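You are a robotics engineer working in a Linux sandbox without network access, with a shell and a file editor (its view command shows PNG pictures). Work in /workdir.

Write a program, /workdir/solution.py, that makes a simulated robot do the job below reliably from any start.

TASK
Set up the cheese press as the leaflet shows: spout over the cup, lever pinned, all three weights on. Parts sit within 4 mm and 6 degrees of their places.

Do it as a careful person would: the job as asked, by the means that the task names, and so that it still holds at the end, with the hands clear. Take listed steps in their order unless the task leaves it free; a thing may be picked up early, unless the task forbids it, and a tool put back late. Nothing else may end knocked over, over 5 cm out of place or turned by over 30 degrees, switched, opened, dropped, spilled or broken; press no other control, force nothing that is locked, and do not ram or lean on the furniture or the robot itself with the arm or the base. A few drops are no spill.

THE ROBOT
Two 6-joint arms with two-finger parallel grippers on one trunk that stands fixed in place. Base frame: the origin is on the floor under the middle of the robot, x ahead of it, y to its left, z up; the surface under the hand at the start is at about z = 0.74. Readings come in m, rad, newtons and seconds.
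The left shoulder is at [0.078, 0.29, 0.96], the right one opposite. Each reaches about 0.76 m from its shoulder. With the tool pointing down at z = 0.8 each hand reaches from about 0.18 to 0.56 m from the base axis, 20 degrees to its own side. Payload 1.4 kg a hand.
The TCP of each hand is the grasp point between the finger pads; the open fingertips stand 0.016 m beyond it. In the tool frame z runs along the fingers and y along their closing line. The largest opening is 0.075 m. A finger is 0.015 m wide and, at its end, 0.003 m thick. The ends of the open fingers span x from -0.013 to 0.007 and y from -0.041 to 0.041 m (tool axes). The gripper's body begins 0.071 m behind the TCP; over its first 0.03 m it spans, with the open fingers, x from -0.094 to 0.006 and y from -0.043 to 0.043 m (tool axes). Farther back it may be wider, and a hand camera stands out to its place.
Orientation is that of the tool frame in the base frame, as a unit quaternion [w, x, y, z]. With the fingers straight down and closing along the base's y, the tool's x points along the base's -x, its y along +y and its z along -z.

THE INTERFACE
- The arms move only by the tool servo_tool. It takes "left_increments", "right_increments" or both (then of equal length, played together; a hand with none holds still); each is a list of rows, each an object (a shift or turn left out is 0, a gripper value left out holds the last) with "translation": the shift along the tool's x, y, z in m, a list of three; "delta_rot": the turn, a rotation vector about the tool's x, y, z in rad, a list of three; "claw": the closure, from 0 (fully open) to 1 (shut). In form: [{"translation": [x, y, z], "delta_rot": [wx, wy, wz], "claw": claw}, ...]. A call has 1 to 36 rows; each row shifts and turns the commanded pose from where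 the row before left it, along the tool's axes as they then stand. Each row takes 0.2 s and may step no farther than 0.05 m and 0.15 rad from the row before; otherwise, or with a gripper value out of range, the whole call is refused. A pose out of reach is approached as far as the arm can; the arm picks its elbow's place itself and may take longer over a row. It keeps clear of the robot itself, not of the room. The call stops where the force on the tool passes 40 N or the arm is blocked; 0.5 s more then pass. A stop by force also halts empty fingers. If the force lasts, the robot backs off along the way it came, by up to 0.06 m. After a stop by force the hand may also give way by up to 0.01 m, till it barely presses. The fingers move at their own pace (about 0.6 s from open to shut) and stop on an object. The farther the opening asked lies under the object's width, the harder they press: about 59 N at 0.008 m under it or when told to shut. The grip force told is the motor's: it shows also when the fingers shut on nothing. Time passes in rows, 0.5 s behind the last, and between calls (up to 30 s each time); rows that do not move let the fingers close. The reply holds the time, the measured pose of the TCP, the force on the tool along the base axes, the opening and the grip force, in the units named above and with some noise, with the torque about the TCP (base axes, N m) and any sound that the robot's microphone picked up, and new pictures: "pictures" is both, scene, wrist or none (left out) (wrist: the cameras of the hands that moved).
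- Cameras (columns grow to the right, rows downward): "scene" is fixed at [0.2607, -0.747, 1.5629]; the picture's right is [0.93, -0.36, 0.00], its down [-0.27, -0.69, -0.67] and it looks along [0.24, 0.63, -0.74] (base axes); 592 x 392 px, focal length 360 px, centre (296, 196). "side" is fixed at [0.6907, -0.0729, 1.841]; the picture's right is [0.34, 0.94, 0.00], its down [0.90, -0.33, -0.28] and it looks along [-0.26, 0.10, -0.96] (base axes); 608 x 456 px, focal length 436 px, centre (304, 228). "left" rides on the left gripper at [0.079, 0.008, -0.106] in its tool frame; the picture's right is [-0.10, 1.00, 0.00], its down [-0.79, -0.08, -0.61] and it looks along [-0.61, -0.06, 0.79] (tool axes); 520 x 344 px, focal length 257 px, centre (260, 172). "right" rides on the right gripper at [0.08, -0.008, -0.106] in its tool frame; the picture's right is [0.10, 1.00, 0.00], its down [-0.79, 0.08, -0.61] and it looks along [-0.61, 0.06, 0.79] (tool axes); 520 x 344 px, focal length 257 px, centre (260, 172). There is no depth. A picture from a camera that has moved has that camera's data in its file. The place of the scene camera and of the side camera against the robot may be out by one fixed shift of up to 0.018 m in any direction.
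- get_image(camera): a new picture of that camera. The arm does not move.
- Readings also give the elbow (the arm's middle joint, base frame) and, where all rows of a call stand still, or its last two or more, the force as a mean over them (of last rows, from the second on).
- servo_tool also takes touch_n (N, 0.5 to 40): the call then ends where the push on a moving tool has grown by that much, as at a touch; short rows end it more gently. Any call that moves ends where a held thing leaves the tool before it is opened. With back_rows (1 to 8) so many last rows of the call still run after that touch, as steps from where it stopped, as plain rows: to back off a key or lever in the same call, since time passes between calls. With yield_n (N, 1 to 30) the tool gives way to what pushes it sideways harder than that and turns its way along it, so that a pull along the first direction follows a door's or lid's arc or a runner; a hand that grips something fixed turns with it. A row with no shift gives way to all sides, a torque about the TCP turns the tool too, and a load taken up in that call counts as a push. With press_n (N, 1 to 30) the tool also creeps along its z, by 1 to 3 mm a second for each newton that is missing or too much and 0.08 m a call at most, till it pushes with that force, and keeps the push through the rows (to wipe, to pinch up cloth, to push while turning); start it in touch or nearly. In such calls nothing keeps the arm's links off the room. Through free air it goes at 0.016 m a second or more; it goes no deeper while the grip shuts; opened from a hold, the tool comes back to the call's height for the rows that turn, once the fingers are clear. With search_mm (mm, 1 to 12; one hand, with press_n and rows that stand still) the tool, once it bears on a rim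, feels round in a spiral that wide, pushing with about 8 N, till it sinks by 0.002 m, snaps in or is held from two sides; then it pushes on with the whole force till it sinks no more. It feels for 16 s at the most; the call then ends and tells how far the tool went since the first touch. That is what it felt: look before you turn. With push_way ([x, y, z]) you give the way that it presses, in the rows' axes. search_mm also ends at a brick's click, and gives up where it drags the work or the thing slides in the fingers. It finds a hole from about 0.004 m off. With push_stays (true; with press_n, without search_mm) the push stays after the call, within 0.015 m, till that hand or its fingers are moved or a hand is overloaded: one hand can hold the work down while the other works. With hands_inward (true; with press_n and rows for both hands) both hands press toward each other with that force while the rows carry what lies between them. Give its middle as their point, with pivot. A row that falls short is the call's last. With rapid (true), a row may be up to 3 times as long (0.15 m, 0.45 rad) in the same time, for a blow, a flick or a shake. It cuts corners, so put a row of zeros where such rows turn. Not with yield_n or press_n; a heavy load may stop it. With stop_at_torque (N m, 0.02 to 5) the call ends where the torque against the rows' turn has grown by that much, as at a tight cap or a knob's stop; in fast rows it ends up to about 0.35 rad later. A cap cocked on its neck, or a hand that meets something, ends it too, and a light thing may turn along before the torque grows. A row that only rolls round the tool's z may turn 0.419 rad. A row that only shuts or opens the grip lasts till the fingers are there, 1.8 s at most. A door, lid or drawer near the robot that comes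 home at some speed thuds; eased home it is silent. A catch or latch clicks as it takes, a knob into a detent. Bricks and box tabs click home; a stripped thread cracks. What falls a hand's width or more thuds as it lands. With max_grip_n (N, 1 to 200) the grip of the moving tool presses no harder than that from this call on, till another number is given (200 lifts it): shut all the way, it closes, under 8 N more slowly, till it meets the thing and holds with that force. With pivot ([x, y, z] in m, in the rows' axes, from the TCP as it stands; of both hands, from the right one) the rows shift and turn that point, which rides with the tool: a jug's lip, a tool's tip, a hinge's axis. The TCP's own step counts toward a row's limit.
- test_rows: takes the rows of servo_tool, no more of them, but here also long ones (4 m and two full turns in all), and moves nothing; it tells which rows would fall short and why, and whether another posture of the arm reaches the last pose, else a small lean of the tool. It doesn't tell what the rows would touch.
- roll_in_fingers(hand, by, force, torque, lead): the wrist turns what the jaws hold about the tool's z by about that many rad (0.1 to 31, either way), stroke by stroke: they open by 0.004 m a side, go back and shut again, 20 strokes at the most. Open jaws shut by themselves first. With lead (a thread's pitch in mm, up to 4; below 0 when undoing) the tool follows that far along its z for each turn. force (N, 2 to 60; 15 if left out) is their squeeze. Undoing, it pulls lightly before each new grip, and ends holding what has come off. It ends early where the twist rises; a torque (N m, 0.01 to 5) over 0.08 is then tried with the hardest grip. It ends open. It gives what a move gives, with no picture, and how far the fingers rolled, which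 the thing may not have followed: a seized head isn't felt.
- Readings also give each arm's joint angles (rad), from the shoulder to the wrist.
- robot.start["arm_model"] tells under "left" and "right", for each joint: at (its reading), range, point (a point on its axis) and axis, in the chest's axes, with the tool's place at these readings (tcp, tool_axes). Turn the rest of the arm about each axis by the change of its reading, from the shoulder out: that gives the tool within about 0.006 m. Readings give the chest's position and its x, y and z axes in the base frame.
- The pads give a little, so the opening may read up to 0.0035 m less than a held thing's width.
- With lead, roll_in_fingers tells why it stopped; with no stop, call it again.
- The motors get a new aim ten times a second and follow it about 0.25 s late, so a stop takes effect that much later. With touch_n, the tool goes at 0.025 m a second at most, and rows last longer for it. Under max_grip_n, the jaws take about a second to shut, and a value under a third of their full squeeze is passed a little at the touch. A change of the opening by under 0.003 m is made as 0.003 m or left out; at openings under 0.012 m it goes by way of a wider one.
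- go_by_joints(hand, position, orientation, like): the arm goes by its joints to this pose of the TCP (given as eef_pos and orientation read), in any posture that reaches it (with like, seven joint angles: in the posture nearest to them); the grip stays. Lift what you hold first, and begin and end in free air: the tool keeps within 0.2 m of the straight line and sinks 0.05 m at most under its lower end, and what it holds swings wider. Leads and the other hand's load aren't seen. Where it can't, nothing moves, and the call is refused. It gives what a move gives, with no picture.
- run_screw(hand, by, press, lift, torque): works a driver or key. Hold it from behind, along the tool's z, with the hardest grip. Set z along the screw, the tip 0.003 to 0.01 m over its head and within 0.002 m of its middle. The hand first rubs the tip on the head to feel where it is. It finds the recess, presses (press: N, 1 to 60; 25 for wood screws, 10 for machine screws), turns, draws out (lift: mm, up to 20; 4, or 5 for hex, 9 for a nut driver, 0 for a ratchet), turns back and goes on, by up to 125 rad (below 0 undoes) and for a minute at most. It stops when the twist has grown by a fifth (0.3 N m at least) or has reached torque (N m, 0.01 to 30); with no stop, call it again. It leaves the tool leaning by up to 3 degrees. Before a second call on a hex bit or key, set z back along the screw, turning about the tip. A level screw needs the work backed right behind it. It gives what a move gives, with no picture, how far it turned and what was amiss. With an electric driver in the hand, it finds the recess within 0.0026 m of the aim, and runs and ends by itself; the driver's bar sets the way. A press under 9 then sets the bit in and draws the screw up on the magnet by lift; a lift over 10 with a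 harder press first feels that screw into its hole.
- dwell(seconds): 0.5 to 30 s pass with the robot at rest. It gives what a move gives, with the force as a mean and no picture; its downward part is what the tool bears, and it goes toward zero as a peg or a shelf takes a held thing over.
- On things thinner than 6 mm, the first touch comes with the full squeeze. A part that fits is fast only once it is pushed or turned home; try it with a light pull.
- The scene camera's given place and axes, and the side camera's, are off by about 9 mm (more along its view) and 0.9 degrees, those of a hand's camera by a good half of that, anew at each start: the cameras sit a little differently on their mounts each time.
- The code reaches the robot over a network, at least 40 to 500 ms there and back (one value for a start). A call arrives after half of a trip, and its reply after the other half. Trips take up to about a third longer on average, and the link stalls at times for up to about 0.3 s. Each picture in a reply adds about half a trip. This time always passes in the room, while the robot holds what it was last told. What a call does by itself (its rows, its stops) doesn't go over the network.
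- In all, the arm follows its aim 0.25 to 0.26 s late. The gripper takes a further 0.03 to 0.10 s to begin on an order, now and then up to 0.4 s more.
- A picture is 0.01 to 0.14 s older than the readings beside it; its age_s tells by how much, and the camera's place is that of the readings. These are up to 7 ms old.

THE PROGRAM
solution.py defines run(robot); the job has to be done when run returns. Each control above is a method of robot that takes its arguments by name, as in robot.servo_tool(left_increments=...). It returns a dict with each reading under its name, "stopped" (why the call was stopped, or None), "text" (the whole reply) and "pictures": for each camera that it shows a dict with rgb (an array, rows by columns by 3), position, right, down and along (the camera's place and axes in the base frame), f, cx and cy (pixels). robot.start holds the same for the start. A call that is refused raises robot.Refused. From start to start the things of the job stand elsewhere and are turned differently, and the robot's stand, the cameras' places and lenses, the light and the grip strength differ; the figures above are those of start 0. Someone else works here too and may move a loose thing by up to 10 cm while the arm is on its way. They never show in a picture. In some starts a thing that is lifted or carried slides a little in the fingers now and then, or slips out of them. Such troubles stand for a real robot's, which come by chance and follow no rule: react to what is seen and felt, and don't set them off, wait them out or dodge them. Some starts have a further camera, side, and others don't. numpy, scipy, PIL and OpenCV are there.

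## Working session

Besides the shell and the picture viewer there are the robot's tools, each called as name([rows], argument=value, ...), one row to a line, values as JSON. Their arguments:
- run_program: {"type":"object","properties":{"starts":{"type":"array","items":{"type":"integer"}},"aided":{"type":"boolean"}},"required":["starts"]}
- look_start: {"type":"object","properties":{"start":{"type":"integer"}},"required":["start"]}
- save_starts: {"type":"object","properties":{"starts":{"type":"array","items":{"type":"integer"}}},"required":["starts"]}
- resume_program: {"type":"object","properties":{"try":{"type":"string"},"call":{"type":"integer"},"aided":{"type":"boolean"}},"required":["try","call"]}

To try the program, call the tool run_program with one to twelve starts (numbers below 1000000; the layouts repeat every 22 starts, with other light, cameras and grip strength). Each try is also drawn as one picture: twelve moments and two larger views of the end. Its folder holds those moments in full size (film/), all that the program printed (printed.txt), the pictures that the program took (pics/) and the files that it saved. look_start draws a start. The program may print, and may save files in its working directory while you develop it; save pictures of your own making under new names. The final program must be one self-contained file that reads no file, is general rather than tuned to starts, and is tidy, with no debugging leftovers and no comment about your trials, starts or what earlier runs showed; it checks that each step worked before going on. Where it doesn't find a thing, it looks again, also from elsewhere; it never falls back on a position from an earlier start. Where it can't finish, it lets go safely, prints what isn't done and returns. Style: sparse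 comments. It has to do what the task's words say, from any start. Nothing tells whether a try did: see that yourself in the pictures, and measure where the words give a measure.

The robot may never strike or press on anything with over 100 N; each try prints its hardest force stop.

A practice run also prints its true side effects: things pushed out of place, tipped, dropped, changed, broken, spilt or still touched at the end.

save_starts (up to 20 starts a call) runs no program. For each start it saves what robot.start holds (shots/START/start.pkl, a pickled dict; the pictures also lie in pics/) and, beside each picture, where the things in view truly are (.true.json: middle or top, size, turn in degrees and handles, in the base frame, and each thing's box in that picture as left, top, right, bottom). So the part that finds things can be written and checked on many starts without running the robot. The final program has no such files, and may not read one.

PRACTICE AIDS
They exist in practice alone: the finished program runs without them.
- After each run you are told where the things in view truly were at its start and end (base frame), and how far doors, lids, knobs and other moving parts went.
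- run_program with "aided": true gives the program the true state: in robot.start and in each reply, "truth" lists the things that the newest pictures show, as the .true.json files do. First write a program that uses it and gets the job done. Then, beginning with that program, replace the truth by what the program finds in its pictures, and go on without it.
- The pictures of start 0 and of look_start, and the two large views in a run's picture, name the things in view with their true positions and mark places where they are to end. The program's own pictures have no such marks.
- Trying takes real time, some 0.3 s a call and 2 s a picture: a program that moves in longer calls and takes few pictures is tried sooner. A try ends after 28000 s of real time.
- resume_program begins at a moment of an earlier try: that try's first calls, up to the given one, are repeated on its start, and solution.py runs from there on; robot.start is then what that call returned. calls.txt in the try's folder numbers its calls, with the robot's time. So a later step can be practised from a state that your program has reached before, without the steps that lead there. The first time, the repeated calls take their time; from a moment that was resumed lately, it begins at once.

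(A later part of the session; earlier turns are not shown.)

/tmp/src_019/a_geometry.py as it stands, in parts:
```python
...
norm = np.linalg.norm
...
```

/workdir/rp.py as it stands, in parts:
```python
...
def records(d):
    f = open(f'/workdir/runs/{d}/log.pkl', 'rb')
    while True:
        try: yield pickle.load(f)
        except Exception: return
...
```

run_program(starts=[143,144,145,147,152,163,170,135,137,142], aided=true)

```text
start 143: the program ran to its end; ended at 872 s after 498 calls; force stops 0; side effects: none; picture: runs/019_start143/film.png
truly, at the start (base frame, m): cheese press base middle [0.51, 0.056, 0.844], turned -88.0 degrees; whey cup middle [0.333, 0.171, 0.757], turned -97.0 degrees; drip pan middle [0.407, 0.429, 0.75], turned -25.0 degrees; curd mold middle [0.58, 0.382, 0.77], turned -78.0 degrees; follower middle [0.314, -0.07, 0.757], turned -91.0 degrees; guide post middle [0.553, -0.134, 0.831], turned 159.0 degrees; cross bar middle [0.417, -0.403, 0.749], turned 94.0 degrees; plunger middle [0.44, -0.194, 0.78], turned -130.0 degrees; press lever middle [0.495, -0.264, 0.75], turned -93.0 degrees; pivot pin middle [0.494, 0.257, 0.749], turned 172.0 degrees; weight spindle middle [0.799, -0.27, 0.78], turned 72.0 degrees; iron weight middle [0.353, -0.178, 0.748], turned 17.0 degrees; iron weight middle [0.311, -0.271, 0.748], turned -77.0 degrees; iron weight middle [0.312, -0.376, 0.748], turned 162.0 degrees
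truly, at the end (base frame, m): cheese press base middle [0.51, 0.056, 0.844], turned -88.0 degrees; whey cup middle [0.43, 0.052, 0.763], turned -73.0 degrees; drip pan middle [0.521, 0.056, 0.798], turned -88.0 degrees; curd mold middle [0.54, 0.058, 0.822], turned -109.0 degrees; follower middle [0.541, 0.058, 0.847], turned -68.0 degrees; guide post middle [0.544, -0.033, 0.857], turned -88.0 degrees; cross bar middle [0.542, 0.057, 0.889], turned -88.0 degrees; plunger middle [0.541, 0.057, 0.903], turned -88.0 degrees; press lever middle [0.543, 0.002, 0.925], turned -88.0 degrees; pivot pin middle [0.529, 0.147, 0.928], turned -88.0 degrees; weight spindle middle [0.548, -0.143, 0.954], turned 118.0 degrees; iron weight middle [0.548, -0.143, 0.973], turned 1.0 degrees; iron weight middle [0.549, -0.143, 0.942], turned 32.0 degrees; iron weight middle [0.549, -0.143, 0.958], turned -91.0 degrees
The press is set up.

start 144: the program ran to its end; ended at 894 s after 517 calls; force stops 0; side effects: none; picture: runs/019_start144/film.png
truly, at the start (base frame, m): cheese press base middle [0.553, 0.128, 0.844], turned -95.0 degrees; whey cup middle [0.368, 0.245, 0.757], turned 172.0 degrees; drip pan middle [0.317, 0.376, 0.75], turned -179.0 degrees; curd mold middle [0.505, 0.398, 0.77], turned 125.0 degrees; follower middle [0.36, 0.047, 0.757], turned 2.0 degrees; guide post middle [0.568, -0.063, 0.831], turned -4.0 degrees; cross bar middle [0.398, -0.21, 0.749], turned 82.0 degrees; plunger middle [0.651, -0.128, 0.78], turned -141.0 degrees; press lever middle [0.496, -0.24, 0.75], turned -95.0 degrees; pivot pin middle [0.318, 0.143, 0.749], turned -34.0 degrees; weight spindle middle [0.642, -0.277, 0.78], turned -55.0 degrees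; iron weight middle [0.342, -0.417, 0.748], turned 54.0 degrees; iron weight middle [0.631, -0.406, 0.748], turned -57.0 degrees; iron weight middle [0.314, -0.179, 0.748], turned -1.0 degrees
truly, at the end (base frame, m): cheese press base middle [0.553, 0.128, 0.844], turned -95.0 degrees; whey cup middle [0.473, 0.134, 0.763], turned -180.0 degrees; drip pan middle [0.564, 0.127, 0.798], turned -95.0 degrees; curd mold middle [0.585, 0.126, 0.822], turned 101.0 degrees; follower middle [0.586, 0.125, 0.847], turned 51.0 degrees; guide post middle [0.577, 0.036, 0.857], turned 85.0 degrees; cross bar middle [0.585, 0.126, 0.889], turned 85.0 degrees; plunger middle [0.585, 0.126, 0.903], turned -95.0 degrees; press lever middle [0.58, 0.07, 0.925], turned -95.0 degrees; pivot pin middle [0.584, 0.216, 0.928], turned -95.0 degrees; weight spindle middle [0.568, -0.076, 0.954], turned -32.0 degrees; iron weight middle [0.569, -0.075, 0.942], turned -178.0 degrees; iron weight middle [0.569, -0.076, 0.973], turned -18.0 degrees; iron weight middle [0.569, -0.075, 0.958], turned -68.0 degrees
The press is set up.

start 145: the program ran to its end; ended at 504 s after 208 calls; force stops 0; side effects: none; picture: runs/019_start145/film.png
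truly, at the start (base frame, m): cheese press base middle [0.605, -0.01, 0.844], turned -90.0 degrees; whey cup middle [0.573, 0.202, 0.757], turned -26.0 degrees; drip pan middle [0.492, 0.368, 0.75], turned 158.0 degrees; curd mold middle [0.718, 0.38, 0.77], turned 125.0 degrees; follower middle [0.413, -0.177, 0.757], turned -150.0 degrees; guide post middle [0.686, -0.452, 0.831], turned 61.0 degrees; cross bar middle [0.53, -0.306, 0.749], turned -90.0 degrees; plunger middle [0.77, -0.028, 0.78], turned 29.0 degrees; press lever middle [0.585, -0.369, 0.75], turned -92.0 degrees; pivot pin middle [0.422, -0.035, 0.749], turned 99.0 degrees; weight spindle middle [0.756, -0.223, 0.78], turned 85.0 degrees; iron weight middle [0.435, 0.114, 0.748], turned -35.0 degrees; iron weight middle [0.396, -0.364, 0.748], turned -84.0 degrees; iron weight middle [0.447, -0.5, 0.748], turned -146.0 degrees
truly, at the end (base frame, m): cheese press base middle [0.605, -0.01, 0.844], turned -90.0 degrees; whey cup middle [0.421, 0.238, 0.757], turned -6.0 degrees; drip pan middle [0.492, 0.368, 0.75], turned 158.0 degrees; curd mold middle [0.718, 0.38, 0.77], turned 125.0 degrees; follower middle [0.413, -0.177, 0.757], turned -150.0 degrees; guide post middle [0.686, -0.452, 0.831], turned 61.0 degrees; cross bar middle [0.53, -0.306, 0.749], turned -90.0 degrees; plunger middle [0.775, -0.15, 0.756], turned 76.0 degrees; press lever middle [0.502, 0.154, 0.903], turned 151.0 degrees; pivot pin middle [0.422, -0.035, 0.749], turned 99.0 degrees; weight spindle middle [0.409, 0.031, 0.754], turned -110.0 degrees; iron weight middle [0.435, 0.114, 0.748], turned -35.0 degrees; iron weight middle [0.396, -0.364, 0.748], turned -84.0 degrees; iron weight middle [0.447, -0.5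, 0.748], turned -146.0 degrees
Stopped: cup: no free way
Not done: cup, pan, mold, follower, post, bar, plunger, lever, pin, spindle, weight 1, weight 2, weight 3

start 147: the program ran to its end; ended at 1152 s after 695 calls; force stops 0; side effects: none; picture: runs/019_start147/film.png
truly, at the start (base frame, m): cheese press base middle [0.559, 0.139, 0.844], turned -88.0 degrees; whey cup middle [0.421, 0.359, 0.757], turned 5.0 degrees; drip pan middle [0.495, 0.552, 0.75], turned 132.0 degrees; curd mold middle [0.688, 0.356, 0.77], turned -18.0 degrees; follower middle [0.363, 0.109, 0.757], turned 117.0 degrees; guide post middle [0.743, -0.177, 0.831], turned 39.0 degrees; cross bar middle [0.434, -0.298, 0.749], turned -101.0 degrees; plunger middle [0.598, -0.059, 0.78], turned 99.0 degrees; press lever middle [0.543, -0.191, 0.75], turned -92.0 degrees; pivot pin middle [0.386, 0.284, 0.749], turned 70.0 degrees; weight spindle middle [0.714, -0.038, 0.78], turned -69.0 degrees; iron weight middle [0.381, -0.09, 0.748], turned -158.0 degrees; iron weight middle [0.471, -0.121, 0.748], turned 37.0 degrees; iron weight middle [0.338, -0.297, 0.748], turned -77.0 degrees
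truly, at the end (base frame, m): cheese press base middle [0.559, 0.139, 0.844], turned -88.0 degrees; whey cup middle [0.478, 0.136, 0.763], turned 3.0 degrees; drip pan middle [0.57, 0.14, 0.798], turned -88.0 degrees; curd mold middle [0.592, 0.14, 0.822], turned -29.0 degrees; follower middle [0.591, 0.141, 0.847], turned 118.0 degrees; guide post middle [0.593, 0.05, 0.857], turned 92.0 degrees; cross bar middle [0.59, 0.14, 0.889], turned -88.0 degrees; plunger middle [0.59, 0.14, 0.903], turned 92.0 degrees; press lever middle [0.592, 0.085, 0.925], turned -88.0 degrees; pivot pin middle [0.578, 0.229, 0.928], turned -87.0 degrees; weight spindle middle [0.597, -0.06, 0.954], turned -85.0 degrees; iron weight middle [0.598, -0.06, 0.942], turned -151.0 degrees; iron weight middle [0.598, -0.06, 0.958], turned 34.0 degrees; iron weight middle [0.596, -0.061, 0.973], turned -106.0 degrees
The press is set up.

start 152: the program ran to its end; ended at 1031 s after 485 calls; force stops 0; side effects: none; picture: runs/019_start152/film.png
truly, at the start (base frame, m): cheese press base middle [0.587, 0.154, 0.844], turned -98.0 degrees; whey cup middle [0.373, 0.277, 0.757], turned -88.0 degrees; drip pan middle [0.399, 0.432, 0.75], turned 145.0 degrees; curd mold middle [0.571, 0.476, 0.77], turned 110.0 degrees; follower middle [0.341, -0.029, 0.757], turned 60.0 degrees; guide post middle [0.733, -0.233, 0.831], turned 46.0 degrees; cross bar middle [0.467, -0.241, 0.749], turned -93.0 degrees; plunger middle [0.666, -0.086, 0.78], turned 74.0 degrees; press lever middle [0.533, -0.244, 0.75], turned -89.0 degrees; pivot pin middle [0.37, 0.154, 0.749], turned -41.0 degrees; weight spindle middle [0.597, -0.408, 0.78], turned -152.0 degrees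; iron weight middle [0.466, -0.054, 0.748], turned 164.0 degrees; iron weight middle [0.371, -0.429, 0.748], turned -94.0 degrees; iron weight middle [0.382, -0.219, 0.748], turned 53.0 degrees
truly, at the end (base frame, m): cheese press base middle [0.587, 0.154, 0.844], turned -99.0 degrees; whey cup middle [0.507, 0.165, 0.763], turned -88.0 degrees; drip pan middle [0.598, 0.151, 0.798], turned -99.0 degrees; curd mold middle [0.619, 0.148, 0.822], turned 73.0 degrees; follower middle [0.62, 0.149, 0.847], turned 100.0 degrees; guide post middle [0.604, 0.06, 0.857], turned 82.0 degrees; cross bar middle [0.618, 0.15, 0.889], turned -99.0 degrees; plunger middle [0.618, 0.15, 0.903], turned 81.0 degrees; press lever middle [0.61, 0.095, 0.925], turned -98.0 degrees; pivot pin middle [0.622, 0.24, 0.928], turned -98.0 degrees; weight spindle middle [0.589, -0.049, 0.954], turned -122.0 degrees; iron weight middle [0.588, -0.05, 0.958], turned 161.0 degrees; iron weight middle [0.589, -0.05, 0.973], turned -6.0 degrees; iron weight middle [0.59, -0.048, 0.942], turned 113.0 degrees
The press is set up.

start 163: the program ran to its end; ended at 1039 s after 552 calls; force stops 0; side effects: none; picture: runs/019_start163/film.png
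truly, at the start (base frame, m): cheese press base middle [0.483, 0.096, 0.844], turned -79.0 degrees; whey cup middle [0.261, 0.123, 0.757], turned 152.0 degrees; drip pan middle [0.373, 0.443, 0.75], turned -143.0 degrees; curd mold middle [0.72, 0.334, 0.77], turned 22.0 degrees; follower middle [0.257, -0.061, 0.757], turned 24.0 degrees; guide post middle [0.362, -0.112, 0.831], turned 77.0 degrees; cross bar middle [0.367, -0.269, 0.749], turned -91.0 degrees; plunger middle [0.268, -0.15, 0.78], turned 171.0 degrees; press lever middle [0.44, -0.265, 0.75], turned -91.0 degrees; pivot pin middle [0.523, 0.331, 0.749], turned 4.0 degrees; weight spindle middle [0.625, -0.216, 0.754], turned -42.0 degrees; iron weight middle [0.506, -0.124, 0.748], turned -160.0 degrees; iron weight middle [0.289, -0.228, 0.748], turned 57.0 degrees; iron weight middle [0.364, -0.458, 0.748], turned 165.0 degrees
truly, at the end (base frame, m): cheese press base middle [0.483, 0.096, 0.844], turned -79.0 degrees; whey cup middle [0.401, 0.081, 0.763], turned -136.0 degrees; drip pan middle [0.495, 0.099, 0.798], turned -78.0 degrees; curd mold middle [0.515, 0.102, 0.822], turned 52.0 degrees; follower middle [0.515, 0.102, 0.847], turned 83.0 degrees; guide post middle [0.532, 0.014, 0.857], turned 102.0 degrees; cross bar middle [0.514, 0.102, 0.889], turned -79.0 degrees; plunger middle [0.513, 0.102, 0.903], turned -79.0 degrees; press lever middle [0.525, 0.048, 0.925], turned -78.0 degrees; pivot pin middle [0.487, 0.189, 0.928], turned -79.0 degrees; weight spindle middle [0.554, -0.094, 0.954], turned -134.0 degrees; iron weight middle [0.555, -0.094, 0.942], turned -89.0 degrees; iron weight middle [0.555, -0.094, 0.973], turned -4.0 degrees; iron weight middle [0.555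, -0.094, 0.958], turned -109.0 degrees
The press is set up.

start 170: the program ran to its end; ended at 1298 s after 724 calls; force stops 0; side effects: none; picture: runs/019_start170/film.png
truly, at the start (base frame, m): cheese press base middle [0.612, 0.001, 0.844], turned -97.0 degrees; whey cup middle [0.408, 0.108, 0.757], turned -105.0 degrees; drip pan middle [0.478, 0.267, 0.75], turned -58.0 degrees; curd mold middle [0.698, 0.279, 0.77], turned 0.0 degrees; follower middle [0.409, -0.057, 0.757], turned 24.0 degrees; guide post middle [0.542, -0.434, 0.776], turned -180.0 degrees; cross bar middle [0.532, -0.42, 0.749], turned -89.0 degrees; plunger middle [0.64, -0.224, 0.78], turned -138.0 degrees; press lever middle [0.583, -0.391, 0.75], turned -90.0 degrees; pivot pin middle [0.554, 0.146, 0.749], turned -92.0 degrees; weight spindle middle [0.453, -0.449, 0.77], turned -54.0 degrees; iron weight middle [0.451, -0.201, 0.748], turned -169.0 degrees; iron weight middle [0.408, -0.283, 0.748], turned -103.0 degrees; iron weight middle [0.427, -0.376, 0.748], turned -80.0 degrees
truly, at the end (base frame, m): cheese press base middle [0.638, -0.057, 0.844], turned -97.0 degrees; whey cup middle [0.559, -0.046, 0.763], turned -94.0 degrees; drip pan middle [0.649, -0.059, 0.798], turned -97.0 degrees; curd mold middle [0.669, -0.062, 0.822], turned -37.0 degrees; follower middle [0.669, -0.061, 0.847], turned 20.0 degrees; guide post middle [0.658, -0.15, 0.857], turned -97.0 degrees; cross bar middle [0.67, -0.06, 0.889], turned -97.0 degrees; plunger middle [0.669, -0.06, 0.903], turned 83.0 degrees; press lever middle [0.663, -0.116, 0.925], turned -97.0 degrees; pivot pin middle [0.671, 0.03, 0.928], turned -96.0 degrees; weight spindle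 middle [0.646, -0.261, 0.954], turned -82.0 degrees; iron weight middle [0.647, -0.26, 0.942], turned -166.0 degrees; iron weight middle [0.646, -0.262, 0.958], turned -51.0 degrees; iron weight middle [0.647, -0.261, 0.973], turned -40.0 degrees
The press is set up.

start 135: the program ran to its end; ended at 870 s after 516 calls; force stops 0; side effects: none; picture: runs/019_start135/film.png
truly, at the start (base frame, m): cheese press base middle [0.494, 0.16, 0.844], turned -90.0 degrees; whey cup middle [0.305, 0.264, 0.757], turned -96.0 degrees; drip pan middle [0.42, 0.449, 0.75], turned 159.0 degrees; curd mold middle [0.593, 0.442, 0.77], turned -89.0 degrees; follower middle [0.305, 0.013, 0.757], turned 44.0 degrees; guide post middle [0.656, 0.059, 0.831], turned -109.0 degrees; cross bar middle [0.41, -0.253, 0.749], turned 104.0 degrees; plunger middle [0.59, -0.032, 0.78], turned -86.0 degrees; press lever middle [0.49, -0.182, 0.75], turned -90.0 degrees; pivot pin middle [0.397, 0.225, 0.749], turned -107.0 degrees; weight spindle middle [0.688, -0.246, 0.78], turned -78.0 degrees; iron weight middle [0.307, 0.182, 0.748], turned 96.0 degrees; iron weight middle [0.29, -0.349, 0.748], turned 84.0 degrees; iron weight middle [0.558, -0.364, 0.748], turned 70.0 degrees
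truly, at the end (base frame, m): cheese press base middle [0.494, 0.16, 0.844], turned -90.0 degrees; whey cup middle [0.413, 0.161, 0.763], turned -149.0 degrees; drip pan middle [0.504, 0.16, 0.798], turned -90.0 degrees; curd mold middle [0.523, 0.16, 0.822], turned -112.0 degrees; follower middle [0.523, 0.161, 0.847], turned 81.0 degrees; guide post middle [0.525, 0.07, 0.857], turned -90.0 degrees; cross bar middle [0.525, 0.16, 0.889], turned 90.0 degrees; plunger middle [0.525, 0.16, 0.903], turned -90.0 degrees; press lever middle [0.525, 0.104, 0.925], turned -90.0 degrees; pivot pin middle [0.514, 0.249, 0.928], turned -90.0 degrees; weight spindle middle [0.524, -0.042, 0.954], turned -50.0 degrees; iron weight middle [0.525, -0.042, 0.942], turned 68.0 degrees; iron weight middle [0.524, -0.043, 0.958], turned 72.0 degrees; iron weight middle [0.525, -0.042, 0.973], turned 108.0 degrees
The press is set up.

start 137: the program ran to its end; ended at 1805 s after 1017 calls; force stops 0; side effects: press lever is still touched; press pin is still touched; picture: runs/019_start137/film.png
truly, at the start (base frame, m): cheese press base middle [0.46, -0.02, 0.844], turned -93.0 degrees; whey cup middle [0.289, 0.08, 0.757], turned -78.0 degrees; drip pan middle [0.35, 0.277, 0.75], turned -154.0 degrees; curd mold middle [0.577, 0.266, 0.77], turned -70.0 degrees; follower middle [0.274, -0.135, 0.757], turned 103.0 degrees; guide post middle [0.519, -0.533, 0.831], turned -108.0 degrees; cross bar middle [0.377, -0.379, 0.749], turned -96.0 degrees; plunger middle [0.614, 0.034, 0.78], turned 167.0 degrees; press lever middle [0.453, -0.362, 0.75], turned -85.0 degrees; pivot pin middle [0.221, 0.094, 0.749], turned 2.0 degrees; weight spindle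 middle [0.601, -0.228, 0.78], turned 77.0 degrees; iron weight middle [0.261, -0.305, 0.748], turned -103.0 degrees; iron weight middle [0.303, -0.557, 0.748], turned 45.0 degrees; iron weight middle [0.28, -0.419, 0.748], turned 113.0 degrees
truly, at the end (base frame, m): cheese press base middle [0.494, -0.025, 0.844], turned -104.0 degrees; whey cup middle [0.414, -0.006, 0.763], turned -43.0 degrees; drip pan middle [0.505, -0.028, 0.798], turned -103.0 degrees; curd mold middle [0.526, -0.033, 0.822], turned -124.0 degrees; follower middle [0.527, -0.031, 0.847], turned 162.0 degrees; guide post middle [0.503, -0.12, 0.857], turned -104.0 degrees; cross bar middle [0.526, -0.032, 0.889], turned 76.0 degrees; plunger middle [0.526, -0.031, 0.904], turned -104.0 degrees; press lever middle [0.512, -0.086, 0.927], turned 76.0 degrees; pivot pin middle [0.508, 0.065, 0.927], turned -104.0 degrees; weight spindle middle [0.601, -0.228, 0.78], turned 77.0 degrees; iron weight middle [0.261, -0.305, 0.748], turned -103.0 degrees; iron weight middle [0.303, -0.557, 0.748], turned 45.0 degrees; iron weight middle [0.28, -0.419, 0.748], turned 113.0 degrees; leaflet middle [0.795, -0.035, 0.873], turned -92.0 degrees

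start 142: the program ran to its end; ended at 1075 s after 541 calls; force stops 0; side effects: none; picture: runs/019_start142/film.png
truly, at the start (base frame, m): cheese press base middle [0.528, 0.14, 0.844], turned -96.0 degrees; whey cup middle [0.323, 0.23, 0.757], turned -84.0 degrees; drip pan middle [0.456, 0.47, 0.75], turned -18.0 degrees; curd mold middle [0.64, 0.432, 0.77], turned 128.0 degrees; follower middle [0.337, -0.01, 0.757], turned -87.0 degrees; guide post middle [0.647, -0.087, 0.831], turned -134.0 degrees; cross bar middle [0.437, -0.162, 0.749], turned 93.0 degrees; plunger middle [0.362, -0.39, 0.78], turned -31.0 degrees; press lever middle [0.523, -0.236, 0.75], turned -90.0 degrees; pivot pin middle [0.323, 0.09, 0.749], turned 68.0 degrees; weight spindle middle [0.735, -0.277, 0.78], turned 153.0 degrees; iron weight middle [0.337, -0.123, 0.748], turned 50.0 degrees; iron weight middle [0.325, -0.289, 0.748], turned -114.0 degrees; iron weight middle [0.584, -0.389, 0.748], turned -115.0 degrees
truly, at the end (base frame, m): cheese press base middle [0.528, 0.14, 0.844], turned -96.0 degrees; whey cup middle [0.446, 0.147, 0.763], turned -61.0 degrees; drip pan middle [0.54, 0.139, 0.798], turned -96.0 degrees; curd mold middle [0.56, 0.137, 0.822], turned 102.0 degrees; follower middle [0.561, 0.137, 0.847], turned -49.0 degrees; guide post middle [0.549, 0.046, 0.857], turned -96.0 degrees; cross bar middle [0.56, 0.136, 0.889], turned 83.0 degrees; plunger middle [0.559, 0.137, 0.903], turned 83.0 degrees; press lever middle [0.553, 0.081, 0.925], turned -96.0 degrees; pivot pin middle [0.561, 0.226, 0.928], turned -97.0 degrees; weight spindle middle [0.538, -0.064, 0.954], turned 131.0 degrees; iron weight middle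 [0.537, -0.064, 0.942], turned 134.0 degrees; iron weight middle [0.538, -0.064, 0.958], turned -20.0 degrees; iron weight middle [0.538, -0.064, 0.973], turned -80.0 degrees
The press is set up.
```

```bash
cd /workdir; cat lg.sh; for s in 137 170 147; do echo "== $s"; grep -v "glide\|look \|travel\|shove\|press \|grip \| find .* True\|misfit\|slide\|enter\|tip_in\|TAKE\|FIT\|HAND_OVER\|PUT_DOWN\|DONE\|plan .*cost [0-5]" runs/019_start$s/log.txt | cut -c1-150 | head -60; done
```

```text
#!/bin/bash
# lg.sh RUN [starts]: short story of a dev run
for d in /workdir/runs/$1_start${2:-*}; do echo "== $(basename $d)"; grep -E 'STEP|TROUBLE|FAILED|END|MISLAID|SEEK|!!|Error|REGAIN|WITHDRAW|PUT_DOWN|HAND_OVER' $d/log.txt | awk '{if($3=="STEP"){printf "\n%s@%s/%d ",$4,$1,$2}else{n=$1;$1="";$2="";gsub(/ +/," ");printf "|%s%s", n, substr($0,1,70)}}' | cut -c1-${W:-420}; echo; done
== 137
  11   28.6   calibrated right dq [ 0.   0.4 -0.3  1.9 -0.9 -1.1] t [ 6.7 -0.8 -1.6] base  [2.2s]
  32   82.6   calibrated left dq [ 0.   0.2  0.1 -0.4  0.2  0.1] t [-1.7 -0.1 -1.1] base  [1.5s]
  43  108.9 STEP cup
  66  163.8 STEP pan
  92  206.0 STEP mold
 119  245.1 STEP follower
 145  280.9 STEP post
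 176  335.3 STEP bar
 214  400.1 STEP plunger
 242  449.5 STEP lever
 251  468.8    !! servo_tool {'stopped': 'stopped in row 6 (right hand): the held thing left the tool; the commanded pose is now the measured one'}
 251  468.8   TROUBLE lever: stopped in row 6 (right hand): the held thing left the tool; the commanded pose is now the measured one
 251  468.8   SEEK lever
 284  524.9 STEP pin
 284  524.9   plan pin: relay cost 6.6 left (0.222 0.068 0.759) pitch 15 
 326  604.9   THREAD
 430  785.5   threaded False gap 35.6 off [ -0.1  -0.1  -0.6  -2.4 -14.7  10.3] F [ 0.8 -0.1 -2.6] [5.7s]
 433  787.3   THREAD
 538  964.8   threaded False gap 32.9 off [-0.1 -0.3 -0.6 -9.3 -8.4  1.7] F [ 1.1 -0.1 -2.5] [7.2s]
 538  964.8   WITHDRAW pin gap 32.9
 551  984.5   THREAD
 654 1162.6   threaded False gap 33.5 off [ -0.1   0.    0.1 -11.5  -9.2   4.9] F [ 1.6 -1.4 -1.7] [8.7s]
 657 1164.7   THREAD
 739 1304.3   REGAIN pin False 
 751 1323.7   threaded False gap 55.2 off [  -1.   -25.3  -23.9 -323.6 -640.8    8. ] F [-6.5  3.9 17.2] [10.3s]
 751 1323.7   WITHDRAW pin gap 55.2
 756 1349.9   TROUBLE pin: the hand is held up
 759 1365.4   REGAIN pin False 
 763 1371.1   TROUBLE pin: the hand is held up
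 766 1381.6   REGAIN pin False 
 770 1387.2   TROUBLE pin: the hand is held up
 770 1387.2   plan pin: relay cost 8.7 left (0.335 0.357 0.795) pitch 45 
 772 1390.8   REGAIN pin False 
 776 1396.4   TROUBLE pin: the hand is held up
 776 1396.4   plan pin: relay cost 8.4 left (0.256 0.163 0.781) pitch 44 
 778 1401.5   REGAIN pin True 
 810 1454.8   THREAD
 918 1642.3   threaded False gap 34.5 off [-0.2 -0.7 -0.3 -0.2 -8.4  1.9] F [ 0.2 -0.2 -1.5] [8.1s]
 921 1644.3   THREAD
1017 1805.0 END cpu 126 mem 323
== 170
  10   26.6   calibrated right dq [ 0.  -0.   0.   1.  -0.2  3.2] t [ 2.9 -5.9 -0.8] base (-0.9 -3.0 0.0) [3.0s]
  31   80.6   calibrated left dq [-0.3  0.4  0.  -1.  -2.1  2.2] t [-4.6  3.1  0.9] base (-1.0 -2.4 0.0) 
  42  106.1 STEP cup
  65  167.7   LOOK_OVER cup
  70  184.6   TROUBLE cup: it is not in its place
  97  224.0 STEP pan
 134  286.2   WITHDRAW pan gap 4.9
 167  325.9 STEP mold
 213  402.6 STEP follower
 241  441.2 STEP spindle(aside)
 241  441.2   plan spindle: relay cost 9.1 right (0.436 -0.458 0.761) pitch 15 
 241  441.2   plan spindle: relay cost 9.6 right (0.428 -0.461 0.760) pitch 50 
 258  471.9 STEP post
 307  556.2 STEP bar
 307  556.2   plan bar: handover cost 6.1 right (0.530 -0.398 0.760) pitch 0 
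 360  681.9   WITHDRAW bar gap 68.1
 390  725.2 STEP plunger
 441  818.3   WITHDRAW plunger gap 6.8
 464  850.4 STEP lever
 519  957.9 STEP pin
 539  996.5   THREAD
 571 1034.0   threaded True gap 17.7 off [-0.1 -0.3  0.6 -1.5  0.5  3.3] F [-1.3  0.9  0.2] [2.8s]
 584 1046.7 STEP spindle
 635 1143.8 STEP weight 1
 664 1193.0 STEP weight 2
 692 1232.7 STEP weight 3
 717 1269.8 STEP inspect
 717 1269.8   LOOK_OVER cup
 724 1297.5 END cpu 136 mem 366
== 147
  11   31.6   calibrated right dq [ 0.   0.2  0.1 -1.2 -0.5  1.2] t [-4.4 -0.   1.2] base (-1.0 2.9 0.0) [1.9s]
  32   79.5   calibrated left dq [-0.1  0.2 -0.   3.1 -0.5 -1.1] t [12.6 -1.2 -3.6] base  [1.6s]
  43  105.4 STEP spindle(aside)
  43  105.4   plan None 
  51  138.0   plan None 
  60  153.3 STEP cup
  83  187.3 STEP pan
  91  201.8   plan pan: relay cost 6.1 left (0.422 0.521 0.801) pitch 1 
 122  251.0 STEP mold
 149  287.9 STEP follower
 173  319.5 STEP post
 226  408.6 STEP bar
 226  408.6   plan bar: handover cost 7.1 left (0.449 -0.188 0.759) pitch 45 
 227  415.1   TROUBLE bar: no free way
 227  415.1   plan bar: handover cost 8.6 left (0.449 -0.188 0.759) pitch 45 
 227  415.1   TROUBLE bar: no free way
 227  415.1   plan bar: handover cost 6.2 right (0.438 -0.271 0.760) pitch 0 [2.1s]
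 246  456.4   plan None 
 246  456.4   plan bar: handover cost 6.2 right (0.417 -0.426 0.761) pitch 0 [1.8s]
 262  474.4   plan None 
 262  474.4   plan bar: handover cost 6.3 right (0.415 -0.425 0.761) pitch 0 [1.6s]
 278  492.8   plan None 
 278  492.8   plan bar: handover cost 6.2 right (0.415 -0.425 0.761) pitch 0 [1.6s]
 294  510.9   plan None 
 294  510.9   plan bar: handover cost 6.2 right (0.415 -0.425 0.761) pitch 0 [1.7s]
 310  529.4   plan None 
 310  529.4   plan bar: handover cost 6.2 right (0.416 -0.425 0.761) pitch 0 [1.6s]
 326  547.7   plan None 
 326  547.7   plan bar: handover cost 6.3 right (0.415 -0.426 0.761) pitch 0 [1.6s]
 345  569.4   plan None 
 345  569.4   plan bar: handover cost 6.3 right (0.418 -0.422 0.761) pitch 20 
 411  679.5 STEP plunger
 441  730.7 STEP lever
 455  762.8   TROUBLE lever: it has moved
 490  824.2 STEP pin
 534  903.4   THREAD
 560  935.5   threaded True gap 17.7 off [-0.  -0.4  0.1 -0.9 -2.2  4.7] F [-0.1 -0.2 -0.6] [2.6s]
 572  946.0 STEP spindle
 603 1000.2 STEP weight 1
 634 1048.1 STEP weight 2
 662 1086.4 STEP weight 3
 688 1124.3 STEP inspect
 688 1124.3   LOOK_OVER cup
 695 1151.5 END cpu 115 mem 301
```

```bash
cd /workdir; awk '$1>=42 && $1<=98' runs/019_start170/log.txt | cut -c1-190 | head -75
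```

```text
  42  106.1     travel left (0.290 0.437 1.031) pitch 12 
  42  106.1   find leaflet True [881.9  -6.6 875. ] tilt 0  1.37/0.91 
  42  106.1   find bar True [ 531.2 -423.8  749. ] tilt 0 (-0.8 -3.8 -0.0) 1.23/0.66 
  42  106.1   find mold True [697.2 276.3 769.4] tilt 0 (-0.8 -2.7 -0.6) 1.35/0.79 
  42  106.1   find pan True [476.7 266.1 749.5] tilt 0 (-1.3 -0.9 -0.5) 1.33/0.64 
  42  106.1   find follower True [408.2 -59.8 756.6] tilt 0 (-0.8 -2.8 -0.4) 1.36/0.74 
  42  106.1   find lever True [ 582.4 -394.3  750. ] tilt 0 (-0.6 -3.3 -0.0) 0.97/0.59 0.94/0.59 0.91/0.58 [9.7s]
  42  106.1   find rack True [ 679.4 -369.7  752.5] tilt 0  1.09/0.68 
  42  106.1   find post True [ 541.5 -438.2  775.2] tilt 92 (-0.5 -4.2 -0.8) 1.05/0.80 0.49/0.45 0.20/0.33 [4.0s]
  42  106.1   find cup True [406.7 106.5 756.8] tilt 0 (-1.3 -1.5 -0.2) 1.30/0.65 
  42  106.1   find weight 1 True [ 449.4 -204.3  747.5] tilt 0 (-1.6 -3.3 -0.5) 1.33/0.90 
  42  106.1   find weight 2 True [ 406.7 -286.8  747.5] tilt 0 (-1.3 -3.8 -0.5) 1.30/0.91 
  42  106.1   find weight 3 True [ 426.4 -380.3  747.5] tilt 0 (-0.6 -4.3 -0.5) 1.26/0.88 
  42  106.1   find plunger True [ 638.4 -227.2  780. ] tilt 0 (-1.6 -3.2 -0.0) 1.04/0.64 
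  42  106.1   find spindle True [ 451.1 -452.7  768.7] tilt 45 (-1.9 -3.7 -1.3) 1.20/0.63 1.20/0.63 1.20/0.58 [6.3s]
  42  106.1   find pin True [553.7 144.3 749. ] tilt 0 (-0.3 -1.7 -0.0) 1.50/0.73 
  42  106.1 STEP cup
  42  106.1   plan cup: fit cost 0.8 left (0.402 0.109 0.767) pitch 45 
  42  106.1   TAKE cup left
  43  141.1     travel left (0.402 0.111 0.819) pitch 45 
  44  141.1     look l bas:79(-1.7 -1.1 -0.1) mol:85(1.1 -1.7 -0.4) pan:81 fol:77(-1.5 -3.0 -0.4) cup:75(-1.4 -2.7 -0.1) pin:85(-1.9 -1.9 -0.1) 
  45  142.9       glide l off [ 0.4  0.   0.2  0.1 -0.   2.3] lead [-0.  -0.8  0.8] F [0.7 0.3 1.2] 
  46  142.9     look l bas:76(-1.8 -1.0 -0.1) mol:91(1.4 -1.6 -0.4) pan:70 fol:77(-1.8 -2.8 -0.3) cup:61(-1.6 -2.8 -0.1) pin:79(-2.0 -1.9 -0.2) 
  47  144.6       glide l off [-1.2  0.  -0.9 -3.8  3.3 -2.5] lead [ 1.1 -0.3  1.4] F [ 0.1 -0.5  1.1] 
  48  145.6       glide l off [ 0.5  0.8 -0.2  6.2  0.2  3.1] lead [ 0.1 -0.9  1. ] F [0.6 0.1 0.1] 
  49  148.2     grip left 0.0 -> 51.5 mm 15 N 
  50  150.2       glide l off [-1.2  0.3 -0.9  3.6 -0.6 -4.3] lead [ 0.5 -1.5  1.5] F [ 0.4 -0.6 -1.8] 
  51  150.2     look l bas:76(-1.7 -1.2 -0.1) mol:86(1.8 -1.4 -0.4) pan:77 fol:77(-1.9 -2.7 -0.3) cup:82(-2.2 -1.5 0.2) pin:83(-2.1 -2.0 -0.2) 
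  51  150.2   plan cup: fit cost 0.7 left (0.402 0.108 0.811) pitch 45 
  51  150.2   FIT cup left
  52  155.0     travel left (0.550 -0.045 0.792) pitch 45 
  53  155.0     look l bas:73(-1.8 -1.5 -0.0) lea:96 bar:86(-1.2 -3.3 -0.1) lev:92(-1.1 -3.4 -0.1) rac:66 cup:81(-2.5 -2.5 0.3) 
  54  156.4       glide l off [ 0.2  0.3 -0.7  0.2  4.1  2.8] lead [ 1.2 -1.1  2.6] F [-0.8  0.2  0.1] 
  55  156.4     look l bas:73(-1.9 -1.5 -0.0) lea:96 bar:82(-1.3 -3.2 -0.1) lev:91(-1.2 -3.6 -0.1) rac:58 cup:66(-1.7 -2.5 0.3) 
  56  158.1       glide l off [ 0.1 -0.5  0.1 -3.2 -2.7  1.1] lead [ 1.2 -0.8  2.5] F [-0.8  0.5  0.3] 
  57  159.3       glide l off [ 0.3 -0.6  3.2 -2.3 -2.3  0.7] lead [ 0.9 -0.7  0.9] F [-2.7  0.3  0.3] 
  57  159.3     slide True gap 1.2 off [ 0.3 -0.6 -0.  -2.3 -2.3  0.7] F [-2.7  0.3  0.3] 
  58  160.8       shove F [array([-0.3,  0.3,  1.3])] 
  59  162.2       press (1.5,) gap 1.2 off [ 0.2 -0.3 -0.   1.  -2.  -2.3] F [-0.4  1.2  0.5] 
  60  163.3       glide l off [ 0.9 -2.3  1.9 -8.2 -4.5 -6.6] lead [ 1.2 -1.1  2.6] F [ 3.4 -2.  -1.9] 
  61  163.3     look l bas:69(-2.0 -1.6 -0.0) lea:97 bar:90(-1.3 -3.1 -0.1) lev:91(-1.3 -3.6 -0.0) rac:67 cup:77(-1.9 -2.6 0.2) 
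  61  163.3     enter True gap 2.9 off [  0.9  -2.6  -0.1 -11.3 -10.7  -9.4] F [ 3.4 -2.  -1.9] 
  62  164.7       glide l off [ 0.9 -2.   2.3 -5.5  0.9 -4.6] lead [ 1.2 -1.1  2.6] F [-0.5 -0.2 -0.4] 
  63  165.9     grip left 75.0 -> 74.6 mm 0 N 
  64  167.7       glide l off [ 0.1 -1.4 -0.3 -2.8 -3.5 -2.1] lead [ 0.8 -0.7  2.9] F [-0.1  0.1 -0.4] 
  65  167.7     look l bas:79(-1.8 -1.7 -0.0) lea:93 bar:85(-1.0 -3.2 -0.1) lev:93(-1.5 -3.6 -0.1) rac:68 cup:75(-3.4 -1.2 0.4) 
  65  167.7   misfit cup 4.4 mm 4.0 0.0 deg 
  65  167.7   LOOK_OVER cup
  66  172.8     travel left (0.468 -0.019 0.840) pitch 36 
  67  172.8     look l bas:77(-1.7 -1.8 -0.1) lea:67 bar:65(-1.0 -3.1 -0.1) fol:77(-2.2 -2.4 -0.2) cup:62(-3.5 -0.8 0.4) wei:97(-1.8 -3.6 -0.5) 
  68  179.2     travel left (0.289 0.438 1.030) pitch 12 
  69  184.6     travel right (0.522 -0.132 0.840) pitch 38 
  70  184.6     look r bas:63(-1.8 -1.7 -0.0) lea:97 pan:66 cup:53(-2.8 -1.2 -0.0) plu:65(-2.7 -2.7 -0.1) pin:61(-2.0 -2.4 -0.2) 
  70  184.6   misfit cup 4.2 mm 4.0 0.0 deg 
  70  184.6   TROUBLE cup: it is not in its place
  70  184.6   misfit cup 4.2 mm 4.0 0.0 deg 
  70  184.6   plan cup: fit cost 1.2 left (0.551 -0.050 0.774) pitch 49 
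  71  190.5     travel right (0.289 -0.440 1.033) pitch 9 
  71  190.5   TAKE cup left
  72  196.9     travel left (0.513 -0.031 0.807) pitch 48 
  73  196.9     look l bas:76(-1.8 -1.7 -0.0) lea:88 bar:89(-0.9 -3.2 -0.1) fol:84(-2.2 -2.5 -0.1) lev:91(-1.2 -3.7 -0.1) cup:68(-2.8 -1.2 0.1) 
  74  198.7       glide l off [-3.1 -3.8 -1.6 -0.2  2.9 -5.8] lead [1.6 2.  1.4] F [-4.9  3.4  1.4] 
  75  199.7       glide l off [ 0.3  1.  -1.   0.6  2.3 -2.9] lead [1.5 1.6 1.4] F [ 0.5 -1.   0.1] 
  76  199.7     look l bas:69(-1.8 -1.8 -0.0) lea:93 bar:89(-0.9 -3.1 -0.1) lev:89(-1.3 -3.8 -0.1) rac:50 cup:58(-2.9 -1.2 0.0) 
  77  201.3       glide l off [ 0.3  0.9 -0.5 -3.9 -1.7 -2. ] lead [1.3 1.1 1.6] F [ 2.7 -3.7 -2. ] 
  78  203.9     grip left 0.0 -> 51.8 mm 15 N 
  79  205.5       glide l off [-1.   0.6 -3.4  7.   9.2  0.3] lead [1.6 0.7 3.3] F [-0.2 -0.5 -0.9] 
  80  205.5     look l bas:73(-1.8 -1.8 -0.0) lea:98 bar:90(-0.8 -3.1 -0.1) lev:92(-1.3 -3.8 -0.1) rac:52 cup:75(-3.2 -1.4 1.2) 
  80  205.5   plan cup: fit cost 0.9 left (0.551 -0.049 0.797) pitch 48 
  80  205.5   FIT cup left
  81  208.2     travel left (0.552 -0.048 0.797) pitch 45 
  82  208.2     look l bas:78(-1.8 -1.8 -0.0) lea:97 bar:86(-0.8 -3.0 -0.1) lev:85(-1.3 -3.9 -0.1) rac:65 cup:76(-3.0 -2.3 1.0) 
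  83  209.8       glide l off [-0.2  1.5 -1.   5.4  0.5  2.7] lead [ 0.9 -0.7  2.3] F [ 2.6 -3.6 -1.3] 
  84  209.8     look l bas:74(-1.8 -1.7 -0.0) lea:96 bar:86(-0.8 -3.0 -0.1) lev:92(-1.4 -3.9 -0.1) rac:54 cup:75(-2.6 -2.0 0.8) 
  85  211.2       glide l off [-0.1  1.4 -3.1  6.   1.1  1. ] lead [ 2.  -0.3  4.4] F [ 1.3 -0.8 -0.3] 
```

```bash
cd /workdir; awk '$1>=242 && $1<=284' runs/019_start137/log.txt | grep -v glide | cut -c1-190; grep "find lever" runs/019_start*/log.txt | cut -c1-170
```

```text
 242  449.5     look l bas:92 lea:94 bar:95(0.8 2.1 -0.3) pos:89(1.2 1.2 0.3) plu:91(2.5 1.8 -0.7) 
 242  449.5   misfit plunger 1.8 mm 0.1 0.3 deg 
 242  449.5   misfit plunger 1.8 mm 0.1 0.3 deg 
 242  449.5   misfit plunger 1.8 mm 0.1 0.3 deg 
 242  449.5 DONE plunger
 242  449.5 STEP lever
 242  449.5   plan lever: fit cost 3.4 right (0.462 -0.455 0.760) pitch 15 
 243  455.8     travel left (0.290 0.440 1.030) pitch 11 
 243  455.8   TAKE lever right
 244  461.1     travel right (0.463 -0.456 0.811) pitch 15 
 245  461.1     look r lev:95 rac:68 wei:97 wei:94(0.6 -1.4 -0.5) 
 247  462.9     look r lev:91 rac:64 wei:91(0.6 -1.4 -0.5) 
 250  466.9     grip right 0.0 -> 13.5 mm 60 N 
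 251  468.8    !! servo_tool {'stopped': 'stopped in row 6 (right hand): the held thing left the tool; the commanded pose is now the measured one'}
 251  468.8   TROUBLE lever: stopped in row 6 (right hand): the held thing left the tool; the commanded pose is now the measured one
 251  468.8   SEEK lever
 252  474.2     travel right (0.349 -0.401 0.987) pitch 13 
 253  474.2     look r bas:81 bar:81(0.6 1.9 -0.3) mol:67(0.6 1.7 0.3) pan:61 rac:82 pos:80 
 253  474.2   find lever True [ 453.8 -363.   752.5] tilt 1 (-0.2 2.0 2.5) 1.45/0.87 
 253  474.2   plan lever: fit cost 2.1 right (0.453 -0.359 0.762) pitch 31 
 253  474.2   TAKE lever right
 254  481.8     travel right (0.453 -0.359 0.817) pitch 31 
 255  481.8     look r lev:97(0.2 2.8 0.2) rac:67 wei:91 wei:95(0.4 -1.5 -0.4) 
 257  483.6     look r lev:95(0.2 2.6 -0.3) rac:52 wei:98 wei:88(0.5 -1.5 -0.3) 
 259  486.7     grip right 0.0 -> 13.5 mm 60 N 
 261  488.8     look r bas?0 lev:86(0.5 3.0 0.5) rac:65 wei:95 wei:95(0.4 -1.5 -0.3) 
 261  488.8   plan lever: fit cost 2.1 right (0.455 -0.357 0.804) pitch 30 
 261  488.8   FIT lever right
 263  501.3     travel right (0.488 -0.082 0.988) pitch 28 
 264  501.3     look r bas:95 lea:99 bar:84(0.7 1.8 -0.3) pan:66 lev:78(0.2 -0.9 -0.3) pos:68 
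 265  507.0     travel left (0.485 0.037 1.047) pitch 44 
 267  508.1     look r bas:93 lea:98 bar:87(0.7 1.8 -0.3) pan:70 lev:74(0.3 -1.5 0.2) pos:79 
 268  508.1     look l bas:58 lea:91 bar:86(0.6 1.9 -0.3) lev:78(0.2 0.7 -0.1) pos:86 plu:83(0.5 1.8 -0.3) 
 274  516.5     slide True gap 0.3 off [ 0.3  0.2  0.  -0.2 -2.3 -1.3] F [1.7 0.1 1.2] 
 275  517.8       shove F [array([1.5, 0.4, 2.4])] 
 276  518.9       press (1.5,) gap -0.1 off [ 0.3  0.1  0.  -0.6 -2.6  0.6] F [4.4 0.6 2.9] 
 278  520.1     look r bas:85 lea:98 bar:79(0.6 1.8 -0.3) pan:66 lev:79(-0.2 0.9 -0.6) pos:81 
 279  520.1     look l bas:81 lea:92 bar:71(0.9 1.9 -0.3) lev:90(0.1 1.0 -0.2) pos:86(1.1 1.2 0.3) plu:69 
 279  520.1     enter True gap 0.7 off [ 0.5  0.4  0.1 -2.  -2.   2.5] F [-4.9 -2.4 -2.5] 
 281  523.0     grip right 45.5 -> 45.5 mm 0 N 
 283  524.9     look r bas:83 lea:99 bar:85(0.9 1.8 -0.3) pan:69 lev:73(1.3 1.8 2.5) pos:76(1.1 1.1 0.3) 
 284  524.9     look l bas:75 lea:93 bar:73(0.9 1.8 -0.3) lev:84(0.0 0.5 1.7) pos:90(1.1 1.2 0.3) plu:73 
 284  524.9   misfit lever 1.3 mm 1.3 1.8 deg 
 284  524.9   misfit lever 1.3 mm 1.3 1.8 deg 
 284  524.9   misfit lever 1.3 mm 1.3 1.8 deg 
 284  524.9 DONE lever
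 284  524.9 STEP pin
 284  524.9   plan pin: relay cost 6.6 left (0.222 0.068 0.759) pitch 15 
runs/019_start135/log.txt:  43   97.6   find lever True [ 491.9 -180.7  750. ] tilt 0 (1.9 1.3 -0.0) 1.39/0.84 [1.7s]
runs/019_start137/log.txt:  43  108.9   find lever True [ 453.8 -361.7  750. ] tilt 0  1.49/0.89 
runs/019_start137/log.txt: 253  474.2   find lever True [ 453.8 -363.   752.5] tilt 1 (-0.2 2.0 2.5) 1.45/0.87 
runs/019_start142/log.txt:  43  118.9   find lever True [ 523.  -241.6  750. ] tilt 0 (-0.0 -5.6 0.0) 1.31/0.89 [1.6s]
runs/019_start143/log.txt:  43  102.0   find lever True [ 489.6 -255.2  750. ] tilt 0 (-5.4 8.8 0.0) 1.48/0.95 
runs/019_start144/log.txt:  43   98.1   find lever True [ 489.3 -244.2  750. ] tilt 0 (-6.7 -4.2 0.0) 1.28/0.91 [1.9s]
runs/019_start145/log.txt:  43  110.2   find lever True [ 584.9 -360.7  750. ] tilt 0 (-0.1 8.3 0.0) 1.20/0.82 
runs/019_start147/log.txt:  43  105.4   find lever True [ 543.3 -189.2  750. ] tilt 0 (0.3 1.8 0.0) 1.31/0.92 
runs/019_start152/log.txt:  43  124.2   find lever True [ 532.3 -239.9  750. ] tilt 0 (-0.7 4.1 0.0) 1.39/0.95 [1.6s]
runs/019_start163/log.txt:  43  106.8   find lever True [ 437.1 -271.7  750. ] tilt 0 (-2.9 -6.7 0.0) 1.38/0.84 
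runs/019_start170/log.txt:  42  106.1   find lever True [ 582.4 -394.3  750. ] tilt 0 (-0.6 -3.3 -0.0) 0.97/0.59 0.94/0.59 0.91/0.58 [9.7s]
```

```bash
cd /workdir; export OMP_NUM_THREADS=1 OPENBLAS_NUM_THREADS=1; cat > t_moves.py <<'E'
"""t_moves.py RUN..: when did things move without being near a hand (from aided truth)"""
import rp,sys,glob,numpy as np
for run in sys.argv[1:]:
  for d in sorted(glob.glob(f'/workdir/runs/{run}*')):
    d=d.split('/')[-1]; last={}; hands=[]; out=[]
    for r in rp.records(d):
        if r[1]=='look': continue
        x=r[3]
        if 'left_eef_pos' in x: hands.append((r[0],np.array([x['left_eef_pos'],x['right_eef_pos']]),[x['left_finger_force'],x['right_finger_force']]))
        for t in x.get('truth') or []:
            n=t['name']; c=np.array(t['centre'])
            if 'iron' in n: continue
            if n in last:
                k,c0,y0=last[n]
                if np.linalg.norm(c-c0)>(.004 if 'base' in n else .012):
                    H=[h for h in hands if k-1<=h[0]<=r[0]]
                    held=any(f>5 and min(np.linalg.norm(p-c),np.linalg.norm(p-c0))<.2 for h in H for p,f in zip(h[1],h[2]))
                    if not held or 'base' in n: out.append('%s %d-%d d=%s yaw %.0f'%(n,k,r[0],((c-c0)*1e3).round(),t.get('turned_deg',0)-y0))
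            last[n]=(r[0],c,t.get('turned_deg',0))
    print(d,' | '.join(out)[:400])
E
python - <<'E'
import rp
print(next(rp.records('019_start170'))[3]['truth'][0])
E
python t_moves.py 019 018 017 016
```

```text
{'name': 'cheese press base', 'centre': [0.612, 0.001, 0.844], 'size': [0.27, 0.233, 0.208], 'yaw': -97.0, 'tilt': 0, 'foot_top_z': [0.74, 0.948]}
019_start135 
019_start137 cheese press base 744-745 d=[24. -7.  0.] yaw 0 | cheese press base 751-752 d=[5. 1. 0.] yaw 0
019_start142 
019_start143 
019_start144 pivot pin 324-325 d=[50. 17.  0.] yaw 0 | pivot pin 325-326 d=[22.  8.  0.] yaw 0
019_start145 plunger 93-94 d=[   5. -122.  -24.] yaw 0
019_start147 
019_start152 
019_start163 
019_start170 cheese press base 4-5 d=[ 26. -58.   0.] yaw 0
018_start132 whey cup 43-44 d=[45. 46.  0.] yaw 0 | whey cup 44-45 d=[17. 17.  0.] yaw 0
018_start133 
018_start134 
018_start136 
018_start138 
018_start139 
018_start140 
018_start141 cheese press base 101-102 d=[-65. -68.   0.] yaw 0
018_start148 
018_start150 
017_start113 drip pan 88-89 d=[ 66. -56.   0.] yaw 0
017_start115 
017_start117 
017_start120 
017_start121 
017_start122 curd mold 114-115 d=[-643.  224. -741.] yaw 0 | curd mold 115-116 d=[-14.  36.   0.] yaw 0 | curd mold 116-117 d=[-106.  213.    0.] yaw 0
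017_start124 
017_start127 
017_start129 
017_start131 
016_start111 
016_start112 
016_start114 whey cup 43-44 d=[57.  9.  0.] yaw 0 | whey cup 45-46 d=[13.  2.  0.] yaw 0
016_start116 
016_start118 drip pan 75-76 d=[-48. -35.   0.] yaw 0
016_start119 drip pan 73-74 d=[-47. -33.   0.] yaw 0
016_start125 
016_start126 
016_start128 whey cup 43-44 d=[54. 36.  0.] yaw 0
016_start130 
```

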